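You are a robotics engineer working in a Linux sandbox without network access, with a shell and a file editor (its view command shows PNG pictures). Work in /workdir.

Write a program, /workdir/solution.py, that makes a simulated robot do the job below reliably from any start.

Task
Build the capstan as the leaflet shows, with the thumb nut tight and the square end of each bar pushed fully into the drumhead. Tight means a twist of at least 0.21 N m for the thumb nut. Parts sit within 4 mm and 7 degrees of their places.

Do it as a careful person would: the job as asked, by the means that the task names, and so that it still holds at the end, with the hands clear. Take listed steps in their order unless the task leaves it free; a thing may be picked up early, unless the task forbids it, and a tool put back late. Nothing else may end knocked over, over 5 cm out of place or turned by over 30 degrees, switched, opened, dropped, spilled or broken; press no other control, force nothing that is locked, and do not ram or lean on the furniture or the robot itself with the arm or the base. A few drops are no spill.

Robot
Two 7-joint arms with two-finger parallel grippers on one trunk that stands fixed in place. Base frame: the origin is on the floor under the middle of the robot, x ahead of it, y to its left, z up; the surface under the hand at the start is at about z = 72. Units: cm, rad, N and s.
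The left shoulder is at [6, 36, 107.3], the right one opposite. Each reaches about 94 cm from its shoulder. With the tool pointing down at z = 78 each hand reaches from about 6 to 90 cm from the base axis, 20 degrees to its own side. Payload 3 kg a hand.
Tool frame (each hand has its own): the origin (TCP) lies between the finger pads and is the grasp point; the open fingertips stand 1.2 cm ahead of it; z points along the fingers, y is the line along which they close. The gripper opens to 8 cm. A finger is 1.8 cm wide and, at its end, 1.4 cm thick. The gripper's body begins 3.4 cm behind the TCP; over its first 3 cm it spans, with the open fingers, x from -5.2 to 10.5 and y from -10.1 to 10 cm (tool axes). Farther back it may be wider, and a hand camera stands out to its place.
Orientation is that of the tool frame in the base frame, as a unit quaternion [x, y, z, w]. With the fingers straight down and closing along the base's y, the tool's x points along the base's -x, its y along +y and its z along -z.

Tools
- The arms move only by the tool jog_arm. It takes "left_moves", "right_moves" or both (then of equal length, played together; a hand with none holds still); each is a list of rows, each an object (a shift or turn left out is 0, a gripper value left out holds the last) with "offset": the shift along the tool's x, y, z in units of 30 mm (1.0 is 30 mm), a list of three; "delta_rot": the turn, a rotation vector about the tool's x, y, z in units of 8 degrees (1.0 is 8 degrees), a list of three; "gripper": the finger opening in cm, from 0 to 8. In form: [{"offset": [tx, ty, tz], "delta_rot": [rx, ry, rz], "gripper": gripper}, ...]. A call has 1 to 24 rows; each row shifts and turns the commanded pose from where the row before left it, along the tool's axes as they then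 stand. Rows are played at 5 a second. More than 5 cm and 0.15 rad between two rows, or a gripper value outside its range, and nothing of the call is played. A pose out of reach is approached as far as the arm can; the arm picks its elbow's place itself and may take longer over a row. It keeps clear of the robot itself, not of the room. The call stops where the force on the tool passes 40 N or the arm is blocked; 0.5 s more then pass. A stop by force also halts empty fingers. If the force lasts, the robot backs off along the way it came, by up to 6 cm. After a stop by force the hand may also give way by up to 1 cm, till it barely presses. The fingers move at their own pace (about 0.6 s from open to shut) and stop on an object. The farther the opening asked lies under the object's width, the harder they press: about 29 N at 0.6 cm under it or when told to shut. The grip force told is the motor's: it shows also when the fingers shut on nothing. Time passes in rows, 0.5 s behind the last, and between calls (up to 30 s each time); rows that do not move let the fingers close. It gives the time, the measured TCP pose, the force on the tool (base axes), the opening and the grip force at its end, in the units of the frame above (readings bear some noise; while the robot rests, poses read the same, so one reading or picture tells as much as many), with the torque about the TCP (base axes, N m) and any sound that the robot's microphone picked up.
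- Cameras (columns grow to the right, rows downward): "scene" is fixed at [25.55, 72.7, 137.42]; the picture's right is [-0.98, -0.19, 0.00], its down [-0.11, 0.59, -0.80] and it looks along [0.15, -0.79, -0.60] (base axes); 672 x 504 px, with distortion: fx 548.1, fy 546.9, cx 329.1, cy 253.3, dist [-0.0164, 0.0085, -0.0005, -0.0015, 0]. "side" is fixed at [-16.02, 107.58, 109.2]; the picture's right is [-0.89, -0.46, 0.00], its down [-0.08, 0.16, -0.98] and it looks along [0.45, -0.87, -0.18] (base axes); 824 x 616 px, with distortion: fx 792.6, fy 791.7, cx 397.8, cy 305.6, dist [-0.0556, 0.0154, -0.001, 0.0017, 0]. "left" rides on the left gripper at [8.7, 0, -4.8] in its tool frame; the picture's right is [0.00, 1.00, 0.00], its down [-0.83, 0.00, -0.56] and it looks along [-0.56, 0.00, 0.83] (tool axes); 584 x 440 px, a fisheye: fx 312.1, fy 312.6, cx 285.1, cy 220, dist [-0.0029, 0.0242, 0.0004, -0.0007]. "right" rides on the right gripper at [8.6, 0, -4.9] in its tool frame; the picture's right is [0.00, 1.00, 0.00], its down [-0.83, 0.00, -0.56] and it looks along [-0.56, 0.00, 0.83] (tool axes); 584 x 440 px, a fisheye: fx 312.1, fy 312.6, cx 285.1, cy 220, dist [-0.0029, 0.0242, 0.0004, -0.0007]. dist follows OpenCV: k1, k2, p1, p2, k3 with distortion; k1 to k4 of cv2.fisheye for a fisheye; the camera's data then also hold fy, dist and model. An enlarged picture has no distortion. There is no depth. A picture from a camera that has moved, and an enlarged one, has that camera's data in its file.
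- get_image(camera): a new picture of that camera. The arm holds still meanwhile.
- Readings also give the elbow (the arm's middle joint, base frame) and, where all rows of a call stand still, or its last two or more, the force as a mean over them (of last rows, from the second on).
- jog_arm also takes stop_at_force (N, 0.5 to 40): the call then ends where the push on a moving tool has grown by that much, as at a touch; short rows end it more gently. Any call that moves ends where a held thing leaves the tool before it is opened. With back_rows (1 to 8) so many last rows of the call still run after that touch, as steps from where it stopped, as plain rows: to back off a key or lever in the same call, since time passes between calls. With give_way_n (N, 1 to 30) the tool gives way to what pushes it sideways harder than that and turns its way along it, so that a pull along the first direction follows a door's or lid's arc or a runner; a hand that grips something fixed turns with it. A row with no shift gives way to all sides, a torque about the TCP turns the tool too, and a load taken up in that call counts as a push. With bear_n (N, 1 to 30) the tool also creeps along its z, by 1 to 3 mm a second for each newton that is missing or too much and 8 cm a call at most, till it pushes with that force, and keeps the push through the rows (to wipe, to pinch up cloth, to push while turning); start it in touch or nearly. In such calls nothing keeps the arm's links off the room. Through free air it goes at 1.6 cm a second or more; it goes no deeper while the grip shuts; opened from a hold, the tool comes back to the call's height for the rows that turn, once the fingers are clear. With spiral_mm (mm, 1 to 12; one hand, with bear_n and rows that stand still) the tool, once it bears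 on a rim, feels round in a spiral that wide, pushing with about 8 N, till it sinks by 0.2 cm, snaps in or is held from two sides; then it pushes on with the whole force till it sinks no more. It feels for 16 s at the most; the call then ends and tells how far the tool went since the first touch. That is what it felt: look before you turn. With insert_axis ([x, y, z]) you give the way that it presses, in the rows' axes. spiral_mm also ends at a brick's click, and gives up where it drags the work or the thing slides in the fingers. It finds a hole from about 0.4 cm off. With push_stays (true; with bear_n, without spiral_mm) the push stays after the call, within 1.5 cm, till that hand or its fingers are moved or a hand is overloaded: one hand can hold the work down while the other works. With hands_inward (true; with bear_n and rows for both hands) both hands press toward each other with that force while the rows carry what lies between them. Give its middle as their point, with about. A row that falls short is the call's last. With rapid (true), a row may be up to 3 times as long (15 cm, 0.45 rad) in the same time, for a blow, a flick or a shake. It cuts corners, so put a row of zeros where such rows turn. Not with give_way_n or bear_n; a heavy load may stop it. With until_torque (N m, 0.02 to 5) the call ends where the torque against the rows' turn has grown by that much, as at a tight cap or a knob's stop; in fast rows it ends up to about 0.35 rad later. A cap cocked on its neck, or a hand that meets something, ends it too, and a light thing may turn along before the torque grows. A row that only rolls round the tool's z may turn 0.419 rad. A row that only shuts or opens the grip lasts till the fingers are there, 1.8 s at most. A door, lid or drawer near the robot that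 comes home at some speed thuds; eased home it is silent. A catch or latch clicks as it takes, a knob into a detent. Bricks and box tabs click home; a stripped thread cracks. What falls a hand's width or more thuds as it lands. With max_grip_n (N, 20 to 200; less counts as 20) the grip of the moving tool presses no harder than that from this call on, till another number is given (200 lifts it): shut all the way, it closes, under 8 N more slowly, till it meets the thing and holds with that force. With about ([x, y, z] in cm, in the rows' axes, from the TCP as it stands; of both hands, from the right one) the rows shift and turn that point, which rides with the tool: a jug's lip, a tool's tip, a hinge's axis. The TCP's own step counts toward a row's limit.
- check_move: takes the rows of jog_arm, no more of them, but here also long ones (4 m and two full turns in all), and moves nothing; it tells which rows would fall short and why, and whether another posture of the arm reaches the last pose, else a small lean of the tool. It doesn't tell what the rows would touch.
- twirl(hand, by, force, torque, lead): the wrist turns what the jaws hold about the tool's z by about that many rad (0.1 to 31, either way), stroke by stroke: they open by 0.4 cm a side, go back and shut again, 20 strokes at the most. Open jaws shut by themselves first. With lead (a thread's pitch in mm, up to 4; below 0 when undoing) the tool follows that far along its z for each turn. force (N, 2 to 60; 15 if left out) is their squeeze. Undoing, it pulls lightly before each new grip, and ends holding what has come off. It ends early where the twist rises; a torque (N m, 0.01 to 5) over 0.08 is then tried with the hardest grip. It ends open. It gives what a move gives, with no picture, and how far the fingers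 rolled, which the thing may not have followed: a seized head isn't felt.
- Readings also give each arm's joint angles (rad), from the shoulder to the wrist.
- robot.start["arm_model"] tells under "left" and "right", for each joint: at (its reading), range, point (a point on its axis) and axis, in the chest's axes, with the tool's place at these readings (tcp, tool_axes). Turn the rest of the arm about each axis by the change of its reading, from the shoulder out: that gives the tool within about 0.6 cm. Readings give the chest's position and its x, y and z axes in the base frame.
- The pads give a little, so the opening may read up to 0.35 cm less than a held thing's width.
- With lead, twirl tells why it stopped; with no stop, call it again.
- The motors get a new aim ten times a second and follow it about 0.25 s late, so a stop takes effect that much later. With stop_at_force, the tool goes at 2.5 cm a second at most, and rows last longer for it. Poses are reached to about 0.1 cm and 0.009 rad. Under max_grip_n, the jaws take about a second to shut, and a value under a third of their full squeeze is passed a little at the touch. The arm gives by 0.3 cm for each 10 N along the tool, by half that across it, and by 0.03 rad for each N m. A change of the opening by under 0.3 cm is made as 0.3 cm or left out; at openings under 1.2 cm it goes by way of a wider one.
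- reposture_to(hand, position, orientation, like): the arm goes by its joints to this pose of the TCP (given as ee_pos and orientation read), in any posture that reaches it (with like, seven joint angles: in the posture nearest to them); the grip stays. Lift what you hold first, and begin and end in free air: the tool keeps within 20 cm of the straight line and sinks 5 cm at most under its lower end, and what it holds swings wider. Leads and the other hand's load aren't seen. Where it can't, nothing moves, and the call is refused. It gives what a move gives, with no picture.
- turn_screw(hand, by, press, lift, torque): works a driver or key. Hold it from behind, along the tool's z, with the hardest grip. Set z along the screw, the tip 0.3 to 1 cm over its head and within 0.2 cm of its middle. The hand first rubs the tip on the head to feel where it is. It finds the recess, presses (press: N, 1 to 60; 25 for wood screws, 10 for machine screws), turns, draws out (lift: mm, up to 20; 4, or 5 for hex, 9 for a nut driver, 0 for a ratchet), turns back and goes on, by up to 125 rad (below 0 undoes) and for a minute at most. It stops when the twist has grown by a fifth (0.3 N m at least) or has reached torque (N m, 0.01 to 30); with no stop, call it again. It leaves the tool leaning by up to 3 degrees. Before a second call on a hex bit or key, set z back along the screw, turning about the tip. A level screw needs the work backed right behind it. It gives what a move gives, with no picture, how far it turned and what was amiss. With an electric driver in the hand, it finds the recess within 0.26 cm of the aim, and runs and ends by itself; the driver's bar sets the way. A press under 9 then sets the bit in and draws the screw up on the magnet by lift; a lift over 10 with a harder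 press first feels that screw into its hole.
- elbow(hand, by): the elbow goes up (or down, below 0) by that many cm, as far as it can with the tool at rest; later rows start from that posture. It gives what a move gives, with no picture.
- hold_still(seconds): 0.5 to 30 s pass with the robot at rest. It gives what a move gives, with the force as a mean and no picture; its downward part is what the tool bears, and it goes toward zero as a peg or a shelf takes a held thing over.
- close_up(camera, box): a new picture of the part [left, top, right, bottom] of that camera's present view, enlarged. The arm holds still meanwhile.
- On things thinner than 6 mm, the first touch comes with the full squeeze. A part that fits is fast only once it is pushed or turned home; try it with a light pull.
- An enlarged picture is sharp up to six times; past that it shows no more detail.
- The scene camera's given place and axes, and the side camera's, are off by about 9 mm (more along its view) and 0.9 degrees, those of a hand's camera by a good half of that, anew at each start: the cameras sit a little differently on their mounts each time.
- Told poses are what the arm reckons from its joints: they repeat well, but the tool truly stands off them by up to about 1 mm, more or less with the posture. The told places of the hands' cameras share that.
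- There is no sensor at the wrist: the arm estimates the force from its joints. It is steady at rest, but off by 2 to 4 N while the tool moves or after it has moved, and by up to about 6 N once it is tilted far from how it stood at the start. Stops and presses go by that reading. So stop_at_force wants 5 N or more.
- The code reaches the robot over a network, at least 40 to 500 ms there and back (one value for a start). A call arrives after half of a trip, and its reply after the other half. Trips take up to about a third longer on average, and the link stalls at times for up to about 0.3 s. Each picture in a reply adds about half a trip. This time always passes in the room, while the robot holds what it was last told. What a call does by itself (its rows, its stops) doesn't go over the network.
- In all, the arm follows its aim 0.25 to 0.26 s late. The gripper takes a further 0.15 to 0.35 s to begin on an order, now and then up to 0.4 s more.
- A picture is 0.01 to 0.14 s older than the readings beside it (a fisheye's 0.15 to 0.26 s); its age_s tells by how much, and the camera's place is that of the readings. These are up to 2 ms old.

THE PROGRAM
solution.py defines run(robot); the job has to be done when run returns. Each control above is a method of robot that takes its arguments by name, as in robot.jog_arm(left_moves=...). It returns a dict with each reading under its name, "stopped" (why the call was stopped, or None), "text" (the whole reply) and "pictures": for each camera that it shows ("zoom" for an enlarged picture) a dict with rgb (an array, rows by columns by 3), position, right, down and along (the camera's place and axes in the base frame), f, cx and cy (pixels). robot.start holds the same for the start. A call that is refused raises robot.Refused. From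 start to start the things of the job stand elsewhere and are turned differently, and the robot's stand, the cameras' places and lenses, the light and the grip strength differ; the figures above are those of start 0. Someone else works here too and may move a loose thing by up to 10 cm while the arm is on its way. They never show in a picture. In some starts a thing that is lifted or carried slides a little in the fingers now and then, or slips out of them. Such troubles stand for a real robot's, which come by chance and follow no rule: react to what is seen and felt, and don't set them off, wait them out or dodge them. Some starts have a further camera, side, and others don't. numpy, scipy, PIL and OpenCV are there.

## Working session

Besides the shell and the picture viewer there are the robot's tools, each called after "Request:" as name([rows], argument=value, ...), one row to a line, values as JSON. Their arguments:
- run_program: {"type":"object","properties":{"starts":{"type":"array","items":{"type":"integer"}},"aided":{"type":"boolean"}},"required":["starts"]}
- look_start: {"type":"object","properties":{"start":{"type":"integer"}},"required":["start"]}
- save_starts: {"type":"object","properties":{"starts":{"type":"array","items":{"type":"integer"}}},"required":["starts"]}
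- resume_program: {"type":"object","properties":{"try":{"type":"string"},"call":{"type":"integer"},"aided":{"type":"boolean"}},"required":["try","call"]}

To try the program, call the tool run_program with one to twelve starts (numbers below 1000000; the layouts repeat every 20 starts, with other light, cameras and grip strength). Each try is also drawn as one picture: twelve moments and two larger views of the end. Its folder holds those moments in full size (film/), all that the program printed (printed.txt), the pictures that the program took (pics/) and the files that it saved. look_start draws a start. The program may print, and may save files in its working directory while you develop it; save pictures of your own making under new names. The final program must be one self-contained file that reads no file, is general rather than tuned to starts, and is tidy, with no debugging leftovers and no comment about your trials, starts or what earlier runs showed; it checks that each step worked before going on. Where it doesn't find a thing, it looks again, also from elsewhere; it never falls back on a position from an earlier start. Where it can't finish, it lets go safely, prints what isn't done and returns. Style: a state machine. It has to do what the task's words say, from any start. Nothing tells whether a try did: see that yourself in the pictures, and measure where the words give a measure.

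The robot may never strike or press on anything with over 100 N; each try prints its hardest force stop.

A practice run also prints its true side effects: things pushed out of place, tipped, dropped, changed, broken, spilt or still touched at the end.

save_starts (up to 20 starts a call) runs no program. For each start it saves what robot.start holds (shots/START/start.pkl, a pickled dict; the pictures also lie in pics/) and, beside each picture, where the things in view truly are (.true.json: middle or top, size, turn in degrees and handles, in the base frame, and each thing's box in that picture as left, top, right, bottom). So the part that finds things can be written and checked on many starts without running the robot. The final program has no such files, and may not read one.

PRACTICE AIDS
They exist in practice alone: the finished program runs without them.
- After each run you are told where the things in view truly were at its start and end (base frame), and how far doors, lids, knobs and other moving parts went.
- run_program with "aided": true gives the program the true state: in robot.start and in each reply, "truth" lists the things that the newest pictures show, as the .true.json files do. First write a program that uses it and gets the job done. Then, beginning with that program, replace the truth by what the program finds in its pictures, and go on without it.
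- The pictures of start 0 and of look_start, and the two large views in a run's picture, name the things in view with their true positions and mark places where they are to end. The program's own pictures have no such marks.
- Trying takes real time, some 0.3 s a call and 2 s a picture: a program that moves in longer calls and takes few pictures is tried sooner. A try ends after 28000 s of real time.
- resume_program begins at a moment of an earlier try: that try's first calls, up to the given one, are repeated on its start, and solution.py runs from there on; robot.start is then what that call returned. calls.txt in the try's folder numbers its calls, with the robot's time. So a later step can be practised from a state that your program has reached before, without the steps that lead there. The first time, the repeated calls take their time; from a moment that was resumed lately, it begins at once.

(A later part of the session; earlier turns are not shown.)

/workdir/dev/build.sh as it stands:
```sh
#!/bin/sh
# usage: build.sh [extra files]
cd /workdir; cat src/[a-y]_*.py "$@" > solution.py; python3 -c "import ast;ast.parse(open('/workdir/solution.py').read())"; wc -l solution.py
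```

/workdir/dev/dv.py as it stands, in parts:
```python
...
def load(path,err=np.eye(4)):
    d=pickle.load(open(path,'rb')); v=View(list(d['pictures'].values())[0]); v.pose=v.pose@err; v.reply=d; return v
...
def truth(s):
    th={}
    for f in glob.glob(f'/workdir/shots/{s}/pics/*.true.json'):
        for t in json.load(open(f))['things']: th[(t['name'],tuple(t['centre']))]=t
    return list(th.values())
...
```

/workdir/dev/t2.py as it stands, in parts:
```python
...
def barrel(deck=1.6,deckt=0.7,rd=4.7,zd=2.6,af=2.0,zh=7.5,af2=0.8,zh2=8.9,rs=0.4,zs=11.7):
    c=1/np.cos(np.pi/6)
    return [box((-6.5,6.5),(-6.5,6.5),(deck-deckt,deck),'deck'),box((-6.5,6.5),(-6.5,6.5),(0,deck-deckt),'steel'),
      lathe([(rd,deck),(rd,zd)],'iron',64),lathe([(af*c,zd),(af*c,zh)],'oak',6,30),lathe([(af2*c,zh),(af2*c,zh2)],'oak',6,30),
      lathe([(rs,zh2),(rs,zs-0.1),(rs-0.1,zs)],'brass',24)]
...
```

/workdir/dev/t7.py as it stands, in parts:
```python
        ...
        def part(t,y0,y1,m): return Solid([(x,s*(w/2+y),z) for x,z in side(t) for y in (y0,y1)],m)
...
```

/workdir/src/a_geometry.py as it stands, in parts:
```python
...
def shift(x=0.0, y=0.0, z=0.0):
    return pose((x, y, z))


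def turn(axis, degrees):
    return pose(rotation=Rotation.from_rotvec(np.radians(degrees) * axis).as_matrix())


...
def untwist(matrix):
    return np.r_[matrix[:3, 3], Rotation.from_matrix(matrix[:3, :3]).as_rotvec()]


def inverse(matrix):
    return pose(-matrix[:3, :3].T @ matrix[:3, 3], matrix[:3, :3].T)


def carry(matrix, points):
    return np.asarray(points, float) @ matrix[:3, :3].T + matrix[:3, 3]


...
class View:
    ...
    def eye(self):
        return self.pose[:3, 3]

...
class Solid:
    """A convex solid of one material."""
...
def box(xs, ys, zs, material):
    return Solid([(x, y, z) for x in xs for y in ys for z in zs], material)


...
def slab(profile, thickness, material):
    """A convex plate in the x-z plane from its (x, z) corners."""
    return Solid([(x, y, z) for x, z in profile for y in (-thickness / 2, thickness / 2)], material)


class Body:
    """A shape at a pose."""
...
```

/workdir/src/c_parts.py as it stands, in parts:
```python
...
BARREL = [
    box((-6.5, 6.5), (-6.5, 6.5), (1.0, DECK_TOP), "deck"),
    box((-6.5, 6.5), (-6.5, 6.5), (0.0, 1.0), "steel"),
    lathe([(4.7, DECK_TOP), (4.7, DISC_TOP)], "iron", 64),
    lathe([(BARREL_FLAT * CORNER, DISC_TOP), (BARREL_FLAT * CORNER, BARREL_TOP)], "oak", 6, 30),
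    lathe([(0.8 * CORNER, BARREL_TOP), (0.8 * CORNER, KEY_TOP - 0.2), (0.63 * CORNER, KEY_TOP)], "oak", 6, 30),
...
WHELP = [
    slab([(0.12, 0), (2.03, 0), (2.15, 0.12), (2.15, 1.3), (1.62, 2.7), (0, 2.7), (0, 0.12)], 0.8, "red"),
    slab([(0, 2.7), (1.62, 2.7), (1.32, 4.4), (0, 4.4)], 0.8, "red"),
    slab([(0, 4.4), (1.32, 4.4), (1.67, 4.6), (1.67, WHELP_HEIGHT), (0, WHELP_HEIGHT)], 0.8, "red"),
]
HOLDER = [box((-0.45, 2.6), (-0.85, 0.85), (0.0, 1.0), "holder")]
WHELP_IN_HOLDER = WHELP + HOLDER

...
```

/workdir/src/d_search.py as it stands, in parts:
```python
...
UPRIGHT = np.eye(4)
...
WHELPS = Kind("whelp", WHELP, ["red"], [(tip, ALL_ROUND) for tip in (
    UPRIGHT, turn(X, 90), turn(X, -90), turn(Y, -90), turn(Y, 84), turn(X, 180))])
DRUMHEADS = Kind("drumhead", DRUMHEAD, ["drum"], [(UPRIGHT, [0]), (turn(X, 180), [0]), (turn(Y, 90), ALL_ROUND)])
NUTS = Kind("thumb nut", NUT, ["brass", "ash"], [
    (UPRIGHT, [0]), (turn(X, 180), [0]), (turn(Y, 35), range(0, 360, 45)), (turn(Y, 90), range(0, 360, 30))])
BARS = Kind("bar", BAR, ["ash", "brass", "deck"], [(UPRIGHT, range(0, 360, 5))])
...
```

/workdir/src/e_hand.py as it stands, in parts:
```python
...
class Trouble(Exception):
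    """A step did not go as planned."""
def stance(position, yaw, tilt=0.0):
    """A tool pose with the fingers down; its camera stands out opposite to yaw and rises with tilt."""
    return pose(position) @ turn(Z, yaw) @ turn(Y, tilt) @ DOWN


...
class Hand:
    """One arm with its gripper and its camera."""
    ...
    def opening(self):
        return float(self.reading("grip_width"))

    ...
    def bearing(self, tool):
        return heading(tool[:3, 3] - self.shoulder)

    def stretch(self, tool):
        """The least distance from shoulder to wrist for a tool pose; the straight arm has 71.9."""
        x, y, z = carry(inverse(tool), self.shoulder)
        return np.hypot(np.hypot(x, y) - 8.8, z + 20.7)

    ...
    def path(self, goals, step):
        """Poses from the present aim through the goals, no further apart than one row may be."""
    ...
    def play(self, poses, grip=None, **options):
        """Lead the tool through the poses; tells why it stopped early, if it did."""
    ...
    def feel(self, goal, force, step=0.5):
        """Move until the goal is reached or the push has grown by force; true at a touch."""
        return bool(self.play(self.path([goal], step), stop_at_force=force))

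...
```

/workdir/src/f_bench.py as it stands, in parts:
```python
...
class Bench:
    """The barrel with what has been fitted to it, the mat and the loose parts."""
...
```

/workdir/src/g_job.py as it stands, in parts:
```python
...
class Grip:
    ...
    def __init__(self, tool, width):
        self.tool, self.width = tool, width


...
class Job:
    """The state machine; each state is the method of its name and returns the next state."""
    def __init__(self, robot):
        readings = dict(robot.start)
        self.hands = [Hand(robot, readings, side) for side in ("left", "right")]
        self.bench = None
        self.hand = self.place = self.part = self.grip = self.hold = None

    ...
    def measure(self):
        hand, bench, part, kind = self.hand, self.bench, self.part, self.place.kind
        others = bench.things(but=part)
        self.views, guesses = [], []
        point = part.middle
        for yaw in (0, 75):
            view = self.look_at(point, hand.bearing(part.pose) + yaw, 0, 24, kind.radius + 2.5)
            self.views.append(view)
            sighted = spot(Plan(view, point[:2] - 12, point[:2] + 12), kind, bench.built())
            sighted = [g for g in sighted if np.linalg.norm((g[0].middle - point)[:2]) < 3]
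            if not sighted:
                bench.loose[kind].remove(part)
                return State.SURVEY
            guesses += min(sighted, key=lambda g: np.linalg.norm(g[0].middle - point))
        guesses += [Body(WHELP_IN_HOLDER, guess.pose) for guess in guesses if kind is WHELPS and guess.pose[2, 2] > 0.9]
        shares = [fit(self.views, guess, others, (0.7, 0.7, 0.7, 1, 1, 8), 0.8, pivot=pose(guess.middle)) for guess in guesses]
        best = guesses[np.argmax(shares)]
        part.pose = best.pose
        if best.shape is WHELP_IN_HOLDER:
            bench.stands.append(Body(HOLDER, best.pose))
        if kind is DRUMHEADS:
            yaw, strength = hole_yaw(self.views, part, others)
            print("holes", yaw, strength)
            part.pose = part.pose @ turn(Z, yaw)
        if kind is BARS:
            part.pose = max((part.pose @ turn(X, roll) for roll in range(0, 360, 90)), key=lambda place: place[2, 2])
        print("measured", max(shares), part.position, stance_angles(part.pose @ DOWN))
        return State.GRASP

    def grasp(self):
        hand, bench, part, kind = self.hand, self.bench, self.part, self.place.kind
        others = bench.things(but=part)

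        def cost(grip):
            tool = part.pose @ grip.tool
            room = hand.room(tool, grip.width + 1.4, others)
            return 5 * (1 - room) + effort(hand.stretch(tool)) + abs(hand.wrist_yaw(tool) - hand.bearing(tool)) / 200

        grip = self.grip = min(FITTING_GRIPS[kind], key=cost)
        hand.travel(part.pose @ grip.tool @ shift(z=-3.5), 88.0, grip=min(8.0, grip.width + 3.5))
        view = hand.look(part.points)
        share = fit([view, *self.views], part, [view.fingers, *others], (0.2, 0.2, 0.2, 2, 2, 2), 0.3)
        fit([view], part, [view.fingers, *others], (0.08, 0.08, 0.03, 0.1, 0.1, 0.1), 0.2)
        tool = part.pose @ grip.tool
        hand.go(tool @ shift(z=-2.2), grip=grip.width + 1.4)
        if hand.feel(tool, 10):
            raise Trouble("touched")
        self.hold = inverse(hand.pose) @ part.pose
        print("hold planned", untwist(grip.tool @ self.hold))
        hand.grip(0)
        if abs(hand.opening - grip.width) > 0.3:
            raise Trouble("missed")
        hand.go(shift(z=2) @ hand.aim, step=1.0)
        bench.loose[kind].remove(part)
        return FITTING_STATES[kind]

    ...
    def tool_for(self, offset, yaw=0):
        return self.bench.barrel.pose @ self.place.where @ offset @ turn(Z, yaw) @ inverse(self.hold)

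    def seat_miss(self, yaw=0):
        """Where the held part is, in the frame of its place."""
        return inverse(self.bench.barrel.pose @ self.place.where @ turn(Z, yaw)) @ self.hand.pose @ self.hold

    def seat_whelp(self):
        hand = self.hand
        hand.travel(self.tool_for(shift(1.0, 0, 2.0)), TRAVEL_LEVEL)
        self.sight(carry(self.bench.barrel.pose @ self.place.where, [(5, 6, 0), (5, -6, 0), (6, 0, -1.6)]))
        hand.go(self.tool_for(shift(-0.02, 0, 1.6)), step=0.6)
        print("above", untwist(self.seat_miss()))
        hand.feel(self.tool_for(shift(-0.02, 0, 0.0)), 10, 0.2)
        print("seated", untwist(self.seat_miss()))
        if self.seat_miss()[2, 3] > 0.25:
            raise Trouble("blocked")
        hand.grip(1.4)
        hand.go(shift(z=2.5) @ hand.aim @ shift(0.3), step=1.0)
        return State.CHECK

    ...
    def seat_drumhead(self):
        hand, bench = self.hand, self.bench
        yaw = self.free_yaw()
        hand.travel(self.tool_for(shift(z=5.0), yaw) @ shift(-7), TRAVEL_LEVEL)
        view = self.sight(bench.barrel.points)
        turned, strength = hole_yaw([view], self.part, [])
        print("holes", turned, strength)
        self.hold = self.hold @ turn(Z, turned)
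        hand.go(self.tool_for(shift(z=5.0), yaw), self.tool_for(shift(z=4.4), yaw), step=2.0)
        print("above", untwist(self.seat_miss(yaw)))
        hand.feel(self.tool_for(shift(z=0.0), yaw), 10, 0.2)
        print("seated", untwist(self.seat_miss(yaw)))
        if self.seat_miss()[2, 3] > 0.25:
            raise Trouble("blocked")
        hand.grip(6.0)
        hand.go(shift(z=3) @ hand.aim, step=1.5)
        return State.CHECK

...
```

```bash
cd /workdir && sed -n 1,200p runs/010_start0/printed.txt | cut -c1-220; cat dev/x1.py dev/x2.py
```

```text
    t1.6 l jog_a 5  p[ 53.98  18.99 106.08] a[-0.   0.  25.1] F[-1.  4. -2.] M[-0.32 -0.14  0.27] w8.01 j7 16 
  look v001 left wide
    t3.5 r jog_a 5  p[ 53.94 -18.98 105.96] a[-0.1 -0.1 25. ] F[-1. -1.  1.] M[ 0.06 -0.03  0.  ] w8.01 j7 16 
  look v002 right wide
  fit#0 BARREL [1] share 0.95 at [48.31  0.76 72.9 ] d [-0.16 -0.44  0.  ] [ 0.  0. -0.]
  fit#1 BARREL [2] share 0.92 at [48.86 -0.19 72.69] d [-0.05  0.32 -0.21] [0. 0. 0.]
    t6.8 l jog_a 9  p[ 35.99  45.96 102.03] a[ 0.   0.1 -0.1] F[-1.  0. -4.] M[-0.08 -0.31 -0.03] w8.01 j7 -12 
    t9.1 r jog_a 7  p[49.72  1.89 92.47] a[41.  -0.1 24.9] F[ 0. -0.  1.] M[ 0.05 -0.13  0.24] w8.01 j7 6 
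  look v003 right zoom
    t11.2 r jog_a 6  p[42.7  -4.29 90.82] a[41.1  0.2 -7.9] F[ 2. -0. -0.] M[-0.02  0.31 -0.04] w8.01 j7 1 
  look v004 right zoom
    t14.2 r jog_a 11  p[42.34  5.46 90.8 ] a[-38.9  -0.   -8.2] F[2. 1. 1.] M[0.   0.11 0.13] w8.01 j7 103 
  look v005 right zoom
    t16.3 r jog_a 6  p[49.7  -0.44 92.48] a[-39.  -0.  25.] F[ 1. -1.  1.] M[-0.05  0.25 -0.21] w8.01 j7 58 
  look v006 right zoom
    t21.4 r jog_a 21  p[47.38  2.35 92.5 ] a[120.9   0.2  25.1] F[1. 0. 2.] M[-0.01  0.16  0.  ] w8.01 j7 -46 
  look v007 right zoom
    t23.5 r jog_a 6  p[52.26 -5.61 90.82] a[121.    0.   -8.2] F[-0.  0. -1.] M[-0.03  0.06  0.08] w8.01 j7 -85 
  look v008 right zoom
calibrated right 6 0.868868541530412 [ 8.98  0.1  -5.22] [48.99  0.06 72.94] 90.01507433548339
    t28.8 r jog_a 17  p[ 35.95 -45.98 101.9 ] a[-0.1  0.2 -0.1] F[0. 1. 1.] M[-0.15  0.28  0.2 ] w8.01 j7 -35 
    t32.0 l jog_a 13  p[50.23 -1.31 92.53] a[-39.9   0.1  25. ] F[-2.  0. -2.] M[ 0.04 -0.28 -0.04] w8.01 j7 5 
  look v009 left zoom
    t34.1 l jog_a 6  p[43.15  4.69 90.89] a[-39.7  -0.   -8.1] F[-1.  1. -3.] M[-0.16 -0.24 -0.02] w8.01 j7 2 
  look v010 left zoom
    t37.2 l jog_a 11  p[43.43 -4.95 90.89] a[39.9  0.1 -8.2] F[-2.  2. -1.] M[-0.15 -0.13 -0.13] w8.01 j7 102 
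  look v011 left zoom
    t39.2 l jog_a 6  p[50.58  1.09 92.61] a[40.   0.  25.3] F[-1.  1. -2.] M[-0.15 -0.04  0.08] w8.01 j7 58 
  look v012 left zoom
    t44.3 l jog_a 21  p[47.87 -1.45 92.47] a[-120.1   -0.    25.2] F[-1. -1. -4.] M[ 0.09 -0.24 -0.12] w8.01 j7 -47 
  look v013 left zoom
    t46.4 l jog_a 6  p[52.51  6.6  90.9 ] a[-120.1    0.2   -7.9] F[-2.  1. -4.] M[-0.12 -0.12  0.  ] w8.01 j7 -87 
  look v014 left zoom
calibrated left 6 0.8236235595390525 [ 7.96 -0.24 -5.12] [48.97 -0.   72.96] 89.64704322975145
    t52.0 l jog_a 18  p[ 45.39  19.4  105.97] a[ 0.3 -0.3 25.1] F[-1.  2. -5.] M[-0.12 -0.12  0.01] w8.01 j7 15 
  look v015 left wide
    t54.4 r jog_a 8  p[ 45.45 -18.58 105.96] a[ 0.  -0.1 25. ] F[-1. -1. -0.] M[ 0.11 -0.16  0.01] w8.01 j7 10 
  look v016 right wide
drumhead [([31.9, 3.2, 74.6], 0, np.float64(1.0))]
whelp [([43.7, 24.5, 75.8], 75, np.float64(1.0)), ([49.4, 18.5, 75.8], -90, np.float64(1.0)), ([49.9, 24.5, 75.8], 60, np.float64(1.0)), ([55.5, 18.3, 75.8], -90, np.float64(1.0)), ([55.8, 24.1, 75.8], -120, np.float64(1
bar [([39.9, -24.0, 73.3], 90, np.float64(1.0)), ([35.6, -24.0, 73.3], 90, np.float64(1.0)), ([44.2, -24.0, 73.3], 90, np.float64(1.0)), ([48.5, -24.1, 73.3], -90, np.float64(1.0)), ([52.8, -24.1, 73.3], -90, np.float64(
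thumb nut [([39.4, 31.0, 74.3], 150, np.float64(0.0))]
    t61.7 r jog_a 8  p[ 35.96 -45.95 101.95] a[ 0.1 -0.1  0.2] F[-0. -0.  0.] M[-0.07  0.08  0.08] w8.01 j7 -35 
CHOSE whelp 1 89.64704322975145 left [49.41 18.49 75.8 ]
    t63.3 l jog_a 5  p[44.5  20.9  90.63] a[-20.7   0.    0. ] F[-2.  1. -3.] M[-0.19 -0.35  0.01] w8.01 j7 -3 
  look v017 left zoom
    t67.1 l jog_a 11  p[45.85 14.28 90.58] a[54.5  0.2 -0.1] F[-2.  2. -4.] M[-0.22 -0.14 -0.05] w8.01 j7 84 
  look v018 left zoom
  fit#2 WHELP [17, 18] share 0.31 at [49.23 19.46 72.83] d [ 0.01 -0.08 -0.07] [ 0.1 -0.  -2.2]
  fit#3 WHELP [17, 18] share 0.70 at [49.46 19.57 72.96] d [ 0.19 -0.5   0.06] [-0.1  0.1 14.8]
  fit#4 WHELP [17, 18] share 0.24 at [50.22 19.15 73.13] d [ 0.34 -0.24  0.23] [ 0.   0.1 -3.4]
  fit#5 WHELP [17, 18] share 0.18 at [48.71 18.34 73.2 ] d [-0.38  0.26  0.3 ] [-0.1  0.  -0. ]
  fit#6 WHELP [17, 18] share 0.21 at [49.4  17.92 72.92] d [-0.15 -0.01  0.02] [0.2 0.  4.4]
  fit#7 WHELP [17, 18] share 0.12 at [49.75 18.   78.97] d [ 0.14 -0.34 -0.27] [-0.1 -0.3  1.1]
  fit#8 WHELP [17, 18] share 0.70 at [49.46 19.57 72.96] d [-0.08  0.02  0.06] [-0.   0.1 -0.2]
  fit#9 WHELP [17, 18] share 0.29 at [49.76 19.97 78.73] d [-0.09  0.12 -0.03] [-0.   0.  -4.8]
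  fit#10 WHELP [17, 18] share 0.21 at [49.41 17.93 72.89] d [-0.1  -0.02 -0.01] [ 0.2 -0.1  4.3]
  fit#11 WHELP [17, 18] share 0.08 at [51.57 23.58 73.15] d [-0.05 -0.15  0.18] [ 0.  -0.1  0. ]
  fit#12 WHELP [17, 18] share 0.19 at [49.37 17.85 78.73] d [-0.03  0.1  -0.03] [-0.   0.  -4.7]
  fit#13 WHELP [17, 18] share 0.18 at [49.61 17.88 72.95] d [-0.09  0.27  0.05] [ 0.1  0.1 -4.5]
  fit#14 WHELP_IN_HOLDER [17, 18] share 0.25 at [49.24 19.46 72.94] d [ 0.01 -0.08  0.04] [ 0.  -0.1 -3.1]
  fit#15 WHELP_IN_HOLDER [17, 18] share 0.62 at [49.42 19.5  72.95] d [ 0.26 -0.51  0.05] [-0.4 -0.7 14.7]
  fit#16 WHELP_IN_HOLDER [17, 18] share 0.18 at [50.37 19.12 72.99] d [ 0.23 -0.14  0.09] [-0.1 -0.2  0.6]
  fit#17 WHELP_IN_HOLDER [17, 18] share 0.16 at [48.69 18.3  73.38] d [-0.42  0.24  0.48] [-0.  -0.   2.8]
  fit#18 WHELP_IN_HOLDER [17, 18] share 0.16 at [49.44 17.9  72.91] d [-0.16 -0.05  0.01] [-0.2  0.1  5.8]
  fit#19 WHELP_IN_HOLDER [17, 18] share 0.61 at [49.42 19.5  72.95] d [-0.01 -0.02  0.05] [-0.4 -0.6 -0.2]
  fit#20 WHELP_IN_HOLDER [17, 18] share 0.17 at [49.43 17.9  72.92] d [-0.13 -0.04  0.02] [-0.   0.1  6.5]
  fit#21 WHELP_IN_HOLDER [17, 18] share 0.17 at [49.66 17.85 72.95] d [-0.13  0.23  0.05] [ 0.   0.2 -5.2]
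measured 0.7 [49.46 19.57 72.96] [-90.15  -0.05   0.09]
    t72.0 l jog_a 8  p[49.47 18.05 82.24] a[89.8  0.1 -6.1] F[-1. -0. -2.] M[ 0.02 -0.18  0.02] w4.29 j7 117 
  look v019 left zoom
  fit#22 WHELP [19, 17, 18] share 0.61 at [49.43 19.53 73.01] d [ 0.04 -0.02  0.05] [ 0.  -0.1 -0.2]
  fit#23 WHELP [19] share 0.77 at [49.43 19.53 73.02] d [-0. -0.  0.] [-0. -0. -0.]
    t73.9 l jog_a 2  p[49.38 18.1  81.  ] a[89.8  0.1 -6.1] F[ 1.  2. -2.] M[-0.2   0.    0.03] w2.2 j7 116 
    t75.6 l jog_a 5 {'stop_at_force': 10} p[49.42 18.39 78.72] a[89.9  0.3 -6.1] F[-1.  0. -3.] M[-0.02 -0.13  0.11] w2.2 j7 109 
hold planned [ 0.04  0.03  0.09  0.   -0.   -0.  ]
    t77.0 l jog_a 2  p[49.42 18.38 78.74] a[89.4  0.2 -6.2] F[-1.  1. -4.] M[-0.01 -0.2   0.06] w0.75 j7 109 
    t78.3 l jog_a 3  p[49.38 18.34 80.75] a[89.4  0.1 -6.1] F[-2.  1. -2.] M[-0.18 -0.26 -0.08] w0.75 j7 108 
    t83.8 l jog_a 24  p[49.05  4.64 92.03] a[-81.7   0.   -6.2] F[-1.  2. -3.] M[-0.26 -0.03 -0.05] w0.75 j7 -56 
    t85.5 l jog_a 5  p[49.07  4.   82.21] a[-89.8   0.2  -6.1] F[ 0.  1. -4.] M[-0.24 -0.1   0.03] w0.75 j7 -71 
  look v020 left zoom
  fit#24 WHELP [20] share 0.61 at [49.07  2.88 76.52] d [ 0.02 -0.01  0.02] [ 0.1 -0.   0.1]
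hold seen [ 0.06  0.02  0.11  0.   -0.   -0.  ]
  fit#25 BARREL [20] share 0.79 at [48.98  0.07 72.92] d [ 0.07 -0.01 -0.03] [-0.1  0.   0. ]
    t87.0 l jog_a 3  p[48.98  3.05 81.85] a[-89.8   0.2  -6.1] F[-1.  2. -4.] M[ 0.04 -0.01  0.02] w0.75 j7 -70 
above [0.04 0.01 1.64 0.   0.   0.01]
    t89.5 l jog_a 9 {'stop_at_force': 10} p[48.99  3.06 80.33] a[-90.3   0.2  -6.2] F[-1.  4. -2.] M[-0.26 -0.16  0.18] w0.75 j7 -73 
seated [ 0.04  0.01  0.12  0.    0.   -0.  ]
    t90.7 l jog_a 2  p[49.01  3.04 80.21] a[-90.3   0.2  -6.2] F[-1.  2. -3.] M[-0.15 -0.22  0.11] w1.34 j7 -73 
    t92.2 l jog_a 4  p[48.95  3.31 82.65] a[-90.5   0.2  -6.2] F[-1.  3. -4.] M[-0.36 -0.19 -0.04] w1.34 j7 -71 
CHOSE whelp 4 -90.32072217022784 left [55.53 18.33 75.8 ]
    t95.2 l jog_a 12  p[50.49 20.56 90.58] a[-18.3   0.   -0.2] F[-2.  1. -3.] M[-0.07 -0.19  0.  ] w8.01 j7 -1 
  look v021 left zoom
    t98.7 l jog_a 11  p[52.14 14.02 90.53] a[56.5  0.   0. ] F[-1.  2. -2.] M[-0.41 -0.12 -0.08] w8.01 j7 74 
  look v022 left zoom
  fit#26 WHELP [21, 22] share 0.69 at [55.49 19.64 72.87] d [ 0.14  0.09 -0.03] [-0.   0.2  0.1]
  fit#27 WHELP [21, 22] share 0.28 at [55.27 19.52 72.81] d [ 0.18  0.06 -0.09] [ 0.1 -0.  -2.2]
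  fit#28 WHELP [21, 22] share 0.30 at [56.29 19.42 72.65] d [ 0.04  0.12 -0.25] [-0.3  0.  -2. ]
  fit#29 WHELP [21, 22] share 0.25 at [56.2  19.28 73.13] d [ 0.33 -0.22  0.23] [0.1 0.2 2.4]
  fit#30 WHELP [21, 22] share 0.24 at [54.77 18.32 73.22] d [-0.3   0.27  0.32] [-0.1 -0.2 -8.2]
  fit#31 WHELP [21, 22] share 0.10 at [56.02 18.21 78.72] d [ 0.19 -0.19 -0.02] [-0.1  0.  -0.7]
  fit#32 WHELP [21, 22] share 0.23 at [55.42 17.91 72.91] d [-0.19 -0.05  0.01] [-0.  0.  6.]
  fit#33 WHELP [21, 22] share 0.27 at [55.55 19.69 78.69] d [0.18 0.26 0.01] [-0.   0.2 -4.5]
  fit#34 WHELP [21, 22] share 0.69 at [55.49 19.64 72.87] d [-0.2   0.05 -0.03] [-0.   0.2  0.1]
  fit#35 WHELP [21, 22] share 0.14 at [55.22 17.65 78.63] d [-0.06  0.07  0.07] [-0.   0.  -4.8]
  fit#36 WHELP [21, 22] share 0.09 at [57.31 23.63 73.16] d [-0.2  -0.14  0.02] [-0.1  2.   0. ]
  fit#37 WHELP [21, 22] share 0.21 at [55.72 17.93 72.87] d [-0.15  0.17 -0.03] [ 0.1  0.1 -3.6]
  fit#38 WHELP_IN_HOLDER [21, 22] share 0.58 at [55.46 19.59 72.87] d [ 0.2   0.06 -0.03] [-0.3 -0.4 -0. ]
  fit#39 WHELP_IN_HOLDER [21, 22] share 0.27 at [55.27 19.51 72.8 ] d [ 0.19  0.07 -0.1 ] [ 0.1 -0.1 -2.1]
  fit#40 WHELP_IN_HOLDER [21, 22] share 0.21 at [56.1  19.52 72.73] d [ 0.04 -0.09 -0.17] [-0.   0.2  6.2]
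  fit#41 WHELP_IN_HOLDER [21, 22] share 0.20 at [56.21 19.27 73.11] d [ 0.32 -0.21  0.21] [-0.   0.1  1.5]
  fit#42 WHELP_IN_HOLDER [21, 22] share 0.16 at [54.75 18.28 73.18] d [-0.33  0.25  0.28] [-0.1 -0.  -4.6]
  fit#43 WHELP_IN_HOLDER [21, 22] share 0.19 at [55.47 17.95 72.82] d [-0.15 -0.09 -0.08] [-0.1  0.3  7.7]
  fit#44 WHELP_IN_HOLDER [21, 22] share 0.58 at [55.46 19.59 72.87] d [-0.14  0.02 -0.03] [-0.3 -0.4 -0. ]
  fit#45 WHELP_IN_HOLDER [21, 22] share 0.20 at [55.68 17.94 72.86] d [-0.13  0.21 -0.04] [-0.1  0.1 -6.6]
measured 0.6933333333333334 [55.49 19.64 72.87] [-89.93  -0.02   0.16]
    t103.0 l jog_a 8  p[55.46 18.03 82.15] a[90.2 -0.  -6.2] F[-2.  1. -3.] M[-0.03 -0.24  0.  ] w4.29 j7 99 
  look v023 left zoom
  fit#46 WHELP [23, 21, 22] share 0.55 at [55.42 19.67 73.03] d [-0.03 -0.07  0.15] [-0.1  1.3 -0.3]
  fit#47 WHELP [23] share 0.81 at [55.42 19.65 73.04] d [ 0.02 -0.    0.01] [-0. -0.  0.]
    t104.9 l jog_a 2  p[55.44 18.05 80.99] a[89.6  0.1 -7.1] F[-3.  1. -2.] M[-0.12 -0.34 -0.04] w2.2 j7 98 
    t106.5 l jog_a 5 {'stop_at_force': 10} p[55.45 18.27 78.79] a[89.6  0.2 -7.6] F[-2.  0. -1.] M[-0.05 -0.23  0.08] w2.2 j7 97 
hold planned [-0.05 -0.02  0.01  0.   -0.    0.  ]
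    t108.0 l jog_a 2  p[55.45 18.27 78.79] a[89.6  0.2 -7.6] F[-2.  0. -1.] M[-0.04 -0.25  0.08] w0.75 j7 97 
    t109.3 l jog_a 3  p[55.39 18.32 80.77] a[89.6  0.2 -7.6] F[-1.  1. -3.] M[-0.11 -0.16 -0.09] w0.75 j7 99 
    t112.5 l jog_a 13  p[48.93 -3.99 82.33] a[89.6 -0.1 -6.1] F[-1.  0. -3.] M[ 0.03 -0.26  0.  ] w0.75 j7 111 
  look v024 left zoom
  fit#48 WHELP [24] share 0.55 at [48.95 -2.88 76.52] d [ 0.12  0.03 -0.02] [ 0.2 -0.6  0.1]
hold seen [ 0.07  0.01 -0.01  0.01 -0.01  0.  ]
  fit#49 BARREL [24] share 0.80 at [48.94  0.01 72.95] d [-0.06  0.04  0.03] [ 0.1 -0.1  0. ]
    t114.1 l jog_a 3  p[48.96 -3.08 81.95] a[89.5  0.4 -6.7] F[-0. -3. -2.] M[ 0.09 -0.27 -0.08] w0.75 j7 110 
above [ 0.08  0.    1.6  -0.   -0.    0.  ]
    t116.0 l jog_a 9 {'stop_at_force': 10} p[49.07 -3.08 81.49] a[89.5  0.5 -6.8] F[-1. -0. -3.] M[-0.19 -0.24 -0.08] w0.75 j7 110 stopped in row 6 (left hand): the force on the tool changed by as much as was asked; the 
seated [ 0.07  0.1   1.14 -0.   -0.    0.  ]
SEAT_WHELP: blocked
def run(robot):
    R=dict(robot.start); L,Rr=Hand(robot,R,'left'),Hand(robot,R,'right')
    B=np.array([t['centre'] for t in robot.start['truth'] if t['name']=='capstan barrel'][0]); B[2]=76
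    for h in (L,Rr):
        h.go(stance((52,17*h.sign,106),0,30)); h.look()
    for h,o in ((L,Rr),(Rr,L)):
        o.go(stance((42,42*o.sign,102),0,0))
        for yaw,tilt in [(0,30),(0,-5),(80*h.sign,-5),(80*h.sign,25),(-80*h.sign,25),(-80*h.sign,-5)]:
            h.go(h.camera_stance(B,yaw,tilt,23)); h.look(Body(BARREL,shift(B[0],B[1],72.9)).points)
        h.look()
        for a in (30,90,150,210,270,330):
            g=shift(B[0],B[1],72.9)@turn(Z,a)@shift(1.83,0,1.6)@stance((1.17,0,5.7),180,-10)
            ps=h.path([shift(z=10)@g,g],4.5); ps=ps[:-1:max(1,len(ps)//8)]+ps[-1:]
            r=robot.check_move(**{h.side+'_moves':h.rows(ps)}); print(h.side,a,h.wrist_yaw(g),{k:v for k,v in r.items() if k not in('truth','text')},r['text'])
def run(robot):
    R=dict(robot.start); h=Hand(robot,R,'left'); log=[]
    rng=np.random.default_rng(0)
    def mv(goal,step=4.5,**k):
        ps=h.path([goal],step); rows=h.rows(ps+ps[-1:])
        for i in range(0,len(rows),24): _call(h,'jog_arm',left_moves=rows[i:i+24],**k)
        h.aim=goal; log.append((goal,h.pose,h.reading('joint angles'),h.reading('ft_force')))
    for yaw,tilt in ((0,0),(35,0),(89.6,-6)):
        g=stance((50,5,92),yaw,tilt); mv(g)
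        for i in range(14): mv(pose(rng.uniform(-1,1,3))@g)
        g=h.aim
        for i in range(6): mv(shift(z=-0.7*(i+1))@g,0.2,stop_at_force=10)
        g=h.aim
        for i in range(12): mv(g@shift(y=0.02*(i+1)))
    _pk.dump(log,open('log.pkl','wb'))
```

View /workdir/start0/pics/000_scene.png

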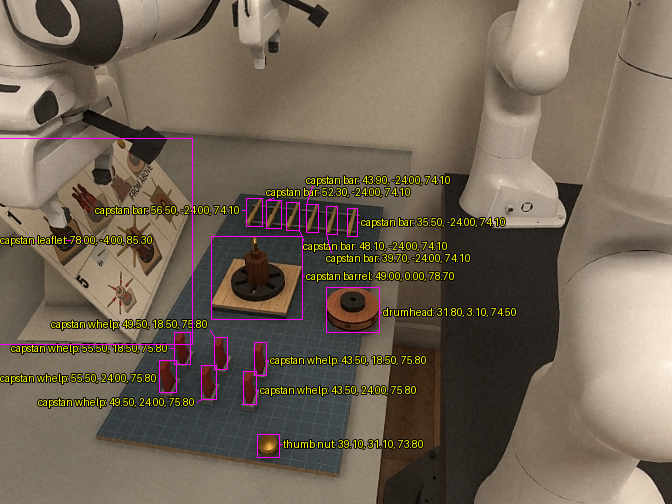

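```bash
cd /workdir && python3 - <<'E'
import re
p='src/c_parts.py'; s=open(p).read()
s=s.replace('''HOLDER = [box((-0.45, 2.6), (-0.85, 0.85), (0.0, 1.0), "holder")]
WHELP_IN_HOLDER = WHELP + HOLDER''','''HOLDER = [box((-0.5, 2.65), (-0.9, 0.9), (0.0, 1.0), "holder")]
WHELP_IN_HOLDER = [slab([(0, 1.0), (2.15, 1.0), (2.15, 1.3), (1.62, 2.7), (0, 2.7)], 0.8, "red"), *WHELP[1:], *HOLDER]''')
open(p,'w').write(s)
p='src/g_job.py'; s=open(p).read()
s=s.replace('''        part.pose = best.pose
        if best.shape is WHELP_IN_HOLDER:
            bench.stands.append(Body(HOLDER, best.pose))
''','''        if kind is WHELPS:
            best = max((g for g in guesses if g.shape is WHELP_IN_HOLDER), key=lambda g: shares[guesses.index(g)])
        part.pose, part.shape = best.pose, best.shape
''')
s=s.replace('''        self.hold = inverse(hand.pose) @ part.pose
        print("hold planned"''','''        self.hold = inverse(hand.pose) @ part.pose
        if part.shape is WHELP_IN_HOLDER:
            bench.stands.append(Body(HOLDER, part.pose))
        part.shape = kind.shape
        print("hold planned"''')
s=s.replace('''        hand.feel(self.tool_for(shift(-0.02, 0, 0.0)), 10, 0.2)
        print("seated", untwist(self.seat_miss()))
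        if self.seat_miss()[2, 3] > 0.25:
            raise Trouble("blocked")
''','''        self.insert(shift(-0.02), Z)
''')
s=s.replace('''        hand.feel(self.tool_for(shift(z=0.0), yaw), 10, 0.2)
        print("seated", untwist(self.seat_miss(yaw)))
        if self.seat_miss()[2, 3] > 0.25:
            raise Trouble("blocked")
''','''        self.insert(UPRIGHT, Z, yaw)
''')
s=s.replace('''    def seat_whelp(self):''','''    def insert(self, goal, out, yaw=0):
        """Push the held part in against the way out; where it catches, feel round for the opening."""
        hand = self.hand

        def gap():
            return carry(turn(Z, yaw) @ self.seat_miss(yaw), (0, 0, 0)) @ out

        for force in (10, 14):
            hand.feel(self.tool_for(goal, yaw), force, 0.2)
            print("felt", untwist(self.seat_miss(yaw)))
            if gap() < 0.25:
                return
        axis = -(inverse(hand.pose) @ self.bench.barrel.pose @ self.place.where)[:3, :3] @ out
        hand.play([hand.aim] * 3, bear_n=12, spiral_mm=3, insert_axis=axis.tolist())
        print("spiral", untwist(self.seat_miss(yaw)))
        if gap() > 0.25:
            raise Trouble("blocked")

    def seat_whelp(self):''')
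s=s.replace("hand.bearing(part.pose) + yaw, 0, 24,","hand.bearing(part.pose) + yaw, -8, 24,")
open(p,'w').write(s)
E
cat > dev/skip.py <<'E'

_lp=leaflet_places
def leaflet_places(): return _lp()[6:]
E
cat >> dev/hooks.py <<'E'
_choose=Job.choose
def _choose2(self):
    b=self.bench
    def pb(x): return (next(n for n,s in globals().items() if s is x.shape),x.pose)
    st=dict(barrel=b.barrel.pose,mat=b.mat.points,places=[(p.name,p.where,p.filled) for p in b.places],stands=[pb(x) for x in b.stands],
            loose={k.name:[pb(x) for x in v] for k,v in b.loose.items()},hands=[(h.mount,h.aim,h.white,{k:v for k,v in h.lens.__dict__.items() if k not in('rgb','smooth')}) for h in self.hands],t=self.hands[0].readings['t'])
    _pk.dump(st,open(f"state_{st['t']:.1f}.pkl",'wb')); print('STATE',st['t'])
    return _choose(self)
Job.choose=_choose2
def restore(robot,path):
    st=_pk.load(open(path,'rb')); job=Job.__new__(Job); R=dict(robot.start); job.hands=[]
    for side,(m,aim,white,lens) in zip(('left','right'),st['hands']):
        class Fake: start={'pictures':{side:dict(rgb=np.zeros((2,2,3)),right=X,down=Y,along=Z,position=X,f=1,cx=1,cy=1)}}
        h=Hand(Fake,R,side); h.robot=robot; h.lens.__dict__.update(lens); h.mount,h.aim,h.white=m,aim,white; job.hands.append(h)
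    hands=job.hands
    class Fake2: start={**robot.start,'pictures':{s:Fake.start['pictures'][side] for s in('left','right')}}
    job.__init__(Fake2); job.hands=hands; job.robot=robot
    b=job.bench=Bench(Body(BARREL,st['barrel']),Body([Solid(st['mat'],'mat')],np.eye(4)))
    for p in b.places:
        for n,w,f in st['places']:
            if n==p.name: p.where,p.filled=w,f
    mk=lambda x: Body(globals()[x[0]],x[1])
    b.stands=[mk(x) for x in st['stands']]
    b.loose={k:[mk(x) for x in st['loose'].get(k.name,[])] for k in (DRUMHEADS,WHELPS,BARS,NUTS)}
    return job
E
dev/build.sh dev/hooks.py dev/skip.py
```

```text
1260 solution.py
```

Request:
run_program(starts=[0])

```text
start 0: the program ran to its end; ended at 96 s after 52 calls; force stops 0; side effects: none; picture: runs/012_start0/film.png
truly, at the start (base frame, cm): capstan whelp middle [55.5, 18.5, 75.8], turned -90.0 degrees; capstan whelp middle [55.5, 24.0, 75.8], turned -90.0 degrees; capstan whelp middle [49.5, 18.5, 75.8], turned -90.0 degrees; capstan whelp middle [49.5, 24.0, 75.8], turned -90.0 degrees; capstan whelp middle [43.5, 18.5, 75.8], turned -90.0 degrees; capstan whelp middle [43.5, 24.0, 75.8], turned -90.0 degrees; drumhead middle [31.8, 3.1, 74.5], turned 87.0 degrees; capstan bar middle [56.5, -24.0, 74.1], turned -90.0 degrees; capstan bar middle [52.3, -24.0, 74.1], turned -90.0 degrees; capstan bar middle [48.1, -24.0, 74.1], turned -90.0 degrees; capstan bar middle [43.9, -24.0, 74.1], turned -90.0 degrees; capstan bar middle [39.7, -24.0, 74.1], turned -90.0 degrees; capstan bar middle [35.5, -24.0, 74.1], turned -90.0 degrees; thumb nut middle [39.1, 31.1, 73.8], turned -21.0 degrees; capstan barrel middle [49.0, 0.0, 78.7], turned -90.0 degrees; capstan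 leaflet middle [78.0, -4.0, 85.3], turned -81.0 degrees
truly, at the end (base frame, cm): capstan whelp middle [55.5, 18.5, 75.8], turned -90.0 degrees; capstan whelp middle [55.5, 24.0, 75.8], turned -90.0 degrees; capstan whelp middle [49.5, 18.5, 75.8], turned -90.0 degrees; capstan whelp middle [49.5, 24.0, 75.8], turned -90.0 degrees; capstan whelp middle [43.5, 18.5, 75.8], turned -90.0 degrees; capstan whelp middle [43.5, 24.0, 75.8], turned -90.0 degrees; drumhead middle [49.0, 0.0, 82.1], turned 90.0 degrees; capstan bar middle [56.5, -24.0, 74.1], turned -90.0 degrees; capstan bar middle [52.3, -24.0, 74.1], turned -90.0 degrees; capstan bar middle [48.1, -24.0, 74.1], turned -90.0 degrees; capstan bar middle [43.9, -24.0, 74.1], turned -90.0 degrees; capstan bar middle [39.7, -24.0, 74.1], turned -90.0 degrees; capstan bar middle [35.5, -24.0, 74.1], turned -90.0 degrees; thumb nut middle [39.1, 31.1, 73.8], turned -21.0 degrees; capstan board middle [46.0, 0.0, 72.9], turned -90.0 degrees; capstan barrel middle [49.0, 0.0, 78.7], turned -90.0 degrees
.01 j7 -23 
  look v017 left zoom
    t68.0 l jog_a 11  p[24.86  0.7  88.45] a[23.3  0.3 -8.3] F[-0.  1. -2.] M[-0.03 -0.09 -0.09] w8.01 j7 70 
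  look v018 left zoom
  fit#2 DRUMHEAD [17, 18] share 0.79 at [31.77  3.15 72.84] d [-0.14 -0.18 -0.06] [-0.2  0.1 -0.9]
  fit#3 DRUMHEAD [17, 18] share 0.79 at [31.77  3.15 72.84] d [-0.24 -0.09 -0.06] [-0.2  0.1 -0.9]
holes 28.5 0.161979750620523
measured 0.7920469361147328 [31.77  3.15 72.84] [27.6  -0.09  0.18]
    t72.6 l jog_a 14  p[31.71  3.22 79.98] a[-62.7  -0.1  -0.3] F[-2.  1. -1.] M[-0.16 -0.14 -0.01] w7.7 j7 16 
  look v019 left zoom
  fit#4 DRUMHEAD [19, 17, 18] share 0.73 at [31.77  3.1  72.85] d [-0.02 -0.04  0.02] [-0.6  0.2 -0.2]
  fit#5 DRUMHEAD [19] share 0.82 at [31.76  3.09 72.86] d [-0.01 -0.01  0.  ] [ 0.  -0.1  0. ]
    t74.6 l jog_a 2  p[31.75  3.19 78.65] a[-62.6  -0.2  -0.6] F[-3.  4. -2.] M[-0.34 -0.33  0.1 ] w5.61 j7 19 
    t76.2 l jog_a 5 {'stop_at_force': 10} p[31.75  3.17 76.42] a[-62.5  -0.2  -0.6] F[-1.  2. -5.] M[-0.18 -0.23  0.02] w5.61 j7 24 
hold planned [-0.02 -0.04  0.03  0.    0.   -0.  ]
    t77.7 l jog_a 2  p[31.77  3.17 76.45] a[-62.7  -0.4  -0.5] F[-1.  2. -5.] M[-0.08 -0.19  0.08] w4.16 j7 23 
    t78.9 l jog_a 3  p[31.75  3.18 78.53] a[-62.7  -0.5  -0.5] F[-2.  2. -4.] M[-0.14 -0.23 -0.15] w4.16 j7 19 
    t82.0 l jog_a 12  p[52.53 -5.97 88.93] a[-60.   -0.2   0.1] F[-1.  2. -3.] M[-0.29 -0.19 -0.05] w4.16 j7 2 
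  look v020 left zoom
  fit#6 DRUMHEAD [20] share 0.57 at [52.5  -5.99 85.34] d [ 0.    0.02 -0.03] [ 0.3 -0.2 -0. ]
hold seen [-0.02 -0.02  0.01  0.01  0.   -0.  ]
  fit#7 BARREL [20] share 0.93 at [48.91  0.   72.84] d [-0.02  0.04  0.01] [ 0.   0.  -0.1]
holes -0.25 0.08974291388466679
    t84.2 l jog_a 6  p[48.91  0.12 88.41] a[-59.6  -0.   -0.2] F[-1.  2. -2.] M[-0.14 -0.13  0.03] w4.16 j7 -1 
above [ 0.01  0.09  4.38  0.   -0.    0.  ]
    t89.2 l jog_a 22 {'stop_at_force': 10} p[48.94  0.05 84.01] a[-59.6  -0.   -0.2] F[-3.  1. -1.] M[-0.12 -0.32  0.14] w4.16 j7 4 
felt [ 0.01  0.01 -0.02  0.   -0.    0.  ]
    t90.7 l jog_a 2  p[48.94  0.05 84.01] a[-59.6   0.   -0.3] F[-3.  1. -2.] M[-0.08 -0.33  0.12] w6.05 j7 4 
    t92.0 l jog_a 3  p[48.93  0.06 86.98] a[-59.6   0.   -0.3] F[-1.  2. -3.] M[-0.15 -0.19 -0.02] w6.05 j7 1 
STATE 92.0
CHOSE thumb nut 90.00488520097963 left [39.21 30.98 74.3 ]
    t95.4 l jog_a 11  p[33.68 29.27 88.25] a[-14.4  -0.   -7.3] F[-3.  0. -2.] M[-0.07 -0.36  0.05] w8.01 j7 -51 
MEASURE: the left hand falls short of its goal
```

```bash
cd /workdir && tail -5 runs/012_start0/calls.txt | cut -c1-300; python3 - <<'E'
import sys; sys.path.insert(0,'dev')
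from dv import *
st=pickle.load(open('shots/0/start.pkl','rb'))
for j in st['arm_model']['left']['joints'] if isinstance(st['arm_model']['left'],dict) and 'joints' in st['arm_model']['left'] else [st['arm_model']['left']]: print(j)
class R: start=st
h=Hand(R,dict(st),'left')
print(h.stretch(stance((33.68,29.27,88.25),-14.4,-7.3)))
for s in range(20):
    print(s,[(t['name'][:5],t['centre'],t['yaw']) for t in truth(s) if t['name'] in('thumb nut','drumhead','capstan barrel')])
E
```

```text
48 84.2 s jog_arm
49 89.2 s jog_arm
50 90.7 s jog_arm
51 92.0 s jog_arm
52 95.4 s jog_arm
{'at': [0.13003, 0.06754, 0.09721, 2.04151, -0.00785, 1.03358, 0.23108], 'range': [[-2.86234, 2.86234], [-1.72788, 1.72788], [-2.86234, 2.86234], [0.10472, 3.03687], [-2.86234, 2.86234], [-0.57596, 3.12414], [-3.64774, 2.07694]], 'point': [[6.0, 36.0, 0.0], [6.0, 36.0, 0.0], [8.12, 35.72, 31.53], [16.14, 33.87, 30.97], [52.37, 25.42, 18.38], [52.37, 25.42, 18.38], [60.92, 23.4, 7.67]], 'axis': [[0.0, 0.0, -1.0], [0.1296, 0.9916, 0.0], [-0.067, 0.0088, -0.9977], [0.225, 0.9743, -0.0066], [-0.8359, 0.1965, 0.5124], [0.2289, 0.9735, 0.0001], [0.0007, -0.0003, 1.0]], 'slides': [False, False, False, False, False, False, False], 'tcp': [60.92, 23.41, -2.33], 'tool_axes': [[-1.0, -0.0001, 0.0007], [-0.0001, 1.0, 0.0003], [-0.0007, 0.0003, -1.0]]}
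17.13159174682005
0 [('drumh', [31.8, 3.1, 74.5], 87.0), ('thumb', [39.1, 31.1, 73.8], -21.0), ('capst', [49.0, 0.0, 78.7], -90.0)]
1 [('drumh', [43.9, 13.9, 74.5], 53.0), ('thumb', [53.3, 15.0, 73.8], -27.0), ('capst', [59.0, 5.0, 78.7], -90.0)]
2 [('drumh', [51.0, 22.5, 74.5], -90.0), ('thumb', [62.5, 37.7, 72.9], 112.0), ('capst', [64.0, 0.0, 78.7], -90.0)]
3 [('drumh', [35.8, 27.2, 74.5], 41.0), ('thumb', [42.7, 17.5, 73.8], 128.0), ('capst', [54.0, 5.0, 78.7], -90.0)]
4 [('drumh', [28.9, 3.1, 74.5], -72.0), ('thumb', [42.4, 10.5, 73.8], 167.0), ('capst', [49.0, 0.0, 78.7], -90.0)]
5 [('drumh', [46.4, 11.0, 74.5], -86.0), ('thumb', [38.3, 21.8, 73.2], -85.0), ('capst', [59.0, 10.0, 78.7], -90.0)]
6 [('drumh', [49.7, 18.2, 74.5], 158.0), ('thumb', [43.0, 33.5, 72.9], 50.0), ('capst', [64.0, 5.0, 78.7], -90.0)]
7 [('drumh', [42.5, 29.4, 74.5], 58.0), ('thumb', [37.8, 13.7, 72.9], -90.0), ('capst', [59.0, 5.0, 78.7], -90.0)]
8 [('drumh', [32.6, 33.3, 74.5], -6.0), ('thumb', [43.0, 34.0, 73.8], -90.0), ('capst', [49.0, 5.0, 78.7], -90.0)]
9 [('drumh', [44.1, -18.8, 74.5], 97.0), ('thumb', [38.3, -1.6, 73.2], 122.0), ('capst', [59.0, -10.0, 78.7], -90.0)]
10 [('drumh', [36.9, 15.7, 74.5], 151.0), ('thumb', [46.2, 9.5, 73.8], 166.0), ('capst', [54.0, 0.0, 78.7], -90.0)]
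11 [('drumh', [32.3, 17.6, 74.5], -107.0), ('thumb', [38.4, 1.8, 73.8], 137.0), ('capst', [49.0, -5.0, 78.7], -90.0)]
12 [('drumh', [45.4, 17.0, 74.5], 31.0), ('thumb', [44.1, -0.9, 73.8], -33.0), ('capst', [59.0, 0.0, 78.7], -90.0)]
13 [('drumh', [53.8, 28.9, 74.5], 140.0), ('thumb', [61.2, 15.9, 73.8], 59.0), ('capst', [69.0, 5.0, 78.7], -90.0)]
14 [('drumh', [48.8, 4.7, 74.5], 67.0), ('thumb', [55.6, 14.5, 73.8], -89.0), ('capst', [64.0, 0.0, 78.7], -90.0)]
15 [('drumh', [48.1, 8.6, 74.5], -167.0), ('thumb', [53.2, 27.3, 73.8], 121.0), ('capst', [64.0, -5.0, 78.7], -90.0)]
16 [('drumh', [37.6, -0.1, 74.5], 52.0), ('thumb', [42.9, 12.3, 73.8], -65.0), ('capst', [54.0, 5.0, 78.7], -90.0)]
17 [('drumh', [36.2, 20.2, 74.5], -145.0), ('thumb', [43.2, 4.2, 73.8], -149.0), ('capst', [54.0, 5.0, 78.7], -90.0)]
18 [('drumh', [39.4, 23.3, 74.5], -80.0), ('thumb', [44.3, 32.1, 73.8], -103.0), ('capst', [54.0, 0.0, 78.7], -90.0)]
19 [('drumh', [48.5, -0.6, 74.4], -150.0), ('thumb', [47.9, 21.9, 72.9], 153.0), ('capst', [69.0, 0.0, 78.7], -90.0)]
```

```bash
cd /workdir && grep -h "reach\|short" runs/00[2-7]*/printed.txt | cut -c1-600 | sort | uniq -c | sort -rn | head -12; python3 - <<'E'
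import numpy as np
a=np.hypot(31.6,8.25); b=np.hypot(38.4,8.25)
off=np.arctan2(8.25,31.6)+np.arctan2(8.25,38.4)
for q in (3.037,2.98,2.9,0.47): print(q,np.sqrt(a*a+b*b+2*a*b*np.cos(q-off)))
E
```

```text
3.037 21.25071659171338
2.98 23.11193629777695
2.9 25.716739755165307
0.47 71.93534022744117
```

```bash
cd /workdir && grep -l -i "reach" runs/*/printed.txt; grep -h -i "reach" runs/*/printed.txt | cut -c1-500 | head -5; ls runs/007_start0 | head -20; grep -c check runs/*/calls.txt
```

```text
runs/008_start4/printed.txt
left 30 -150.0 {'stopped': None, 'every row is in reach': '', 'pictures': {}} every row is in reach
left 90 -90.0 {'stopped': None, 'every row is in reach': '', 'pictures': {}} every row is in reach
left 150 -30.0 {'stopped': None, 'every row is in reach': '', 'pictures': {}} every row is in reach
left 210 29.999999999999986 {'stopped': None, 'every row is in reach': '', 'pictures': {}} every row is in reach
left 270 89.99999999999999 {'stopped': None, 'every row is in reach': '', 'pictures': {}} every row is in reach
bar0.pkl
bar0_zoom.png
bar1.pkl
bar1_zoom.png
bar2.pkl
bar2_zoom.png
bar3.pkl
bar3_zoom.png
bar4.pkl
bar4_zoom.png
cal0.pkl
cal0_zoom.png
cal1.pkl
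cal1_zoom.png
cal2.pkl
cal2_zoom.png
cal3.pkl
cal3_zoom.png
cal4.pkl
cal4_zoom.png
runs/002_start0/calls.txt:0
runs/003_start0/calls.txt:0
runs/004_start0/calls.txt:0
runs/005_start0/calls.txt:0
runs/006_start0/calls.txt:0
runs/007_start0/calls.txt:0
runs/008_start19/calls.txt:0
runs/008_start4/calls.txt:12
runs/008_start9/calls.txt:0
runs/009_start0/calls.txt:0
runs/010_start0/calls.txt:0
runs/011_start0/calls.txt:0
runs/012_start0/calls.txt:0
```

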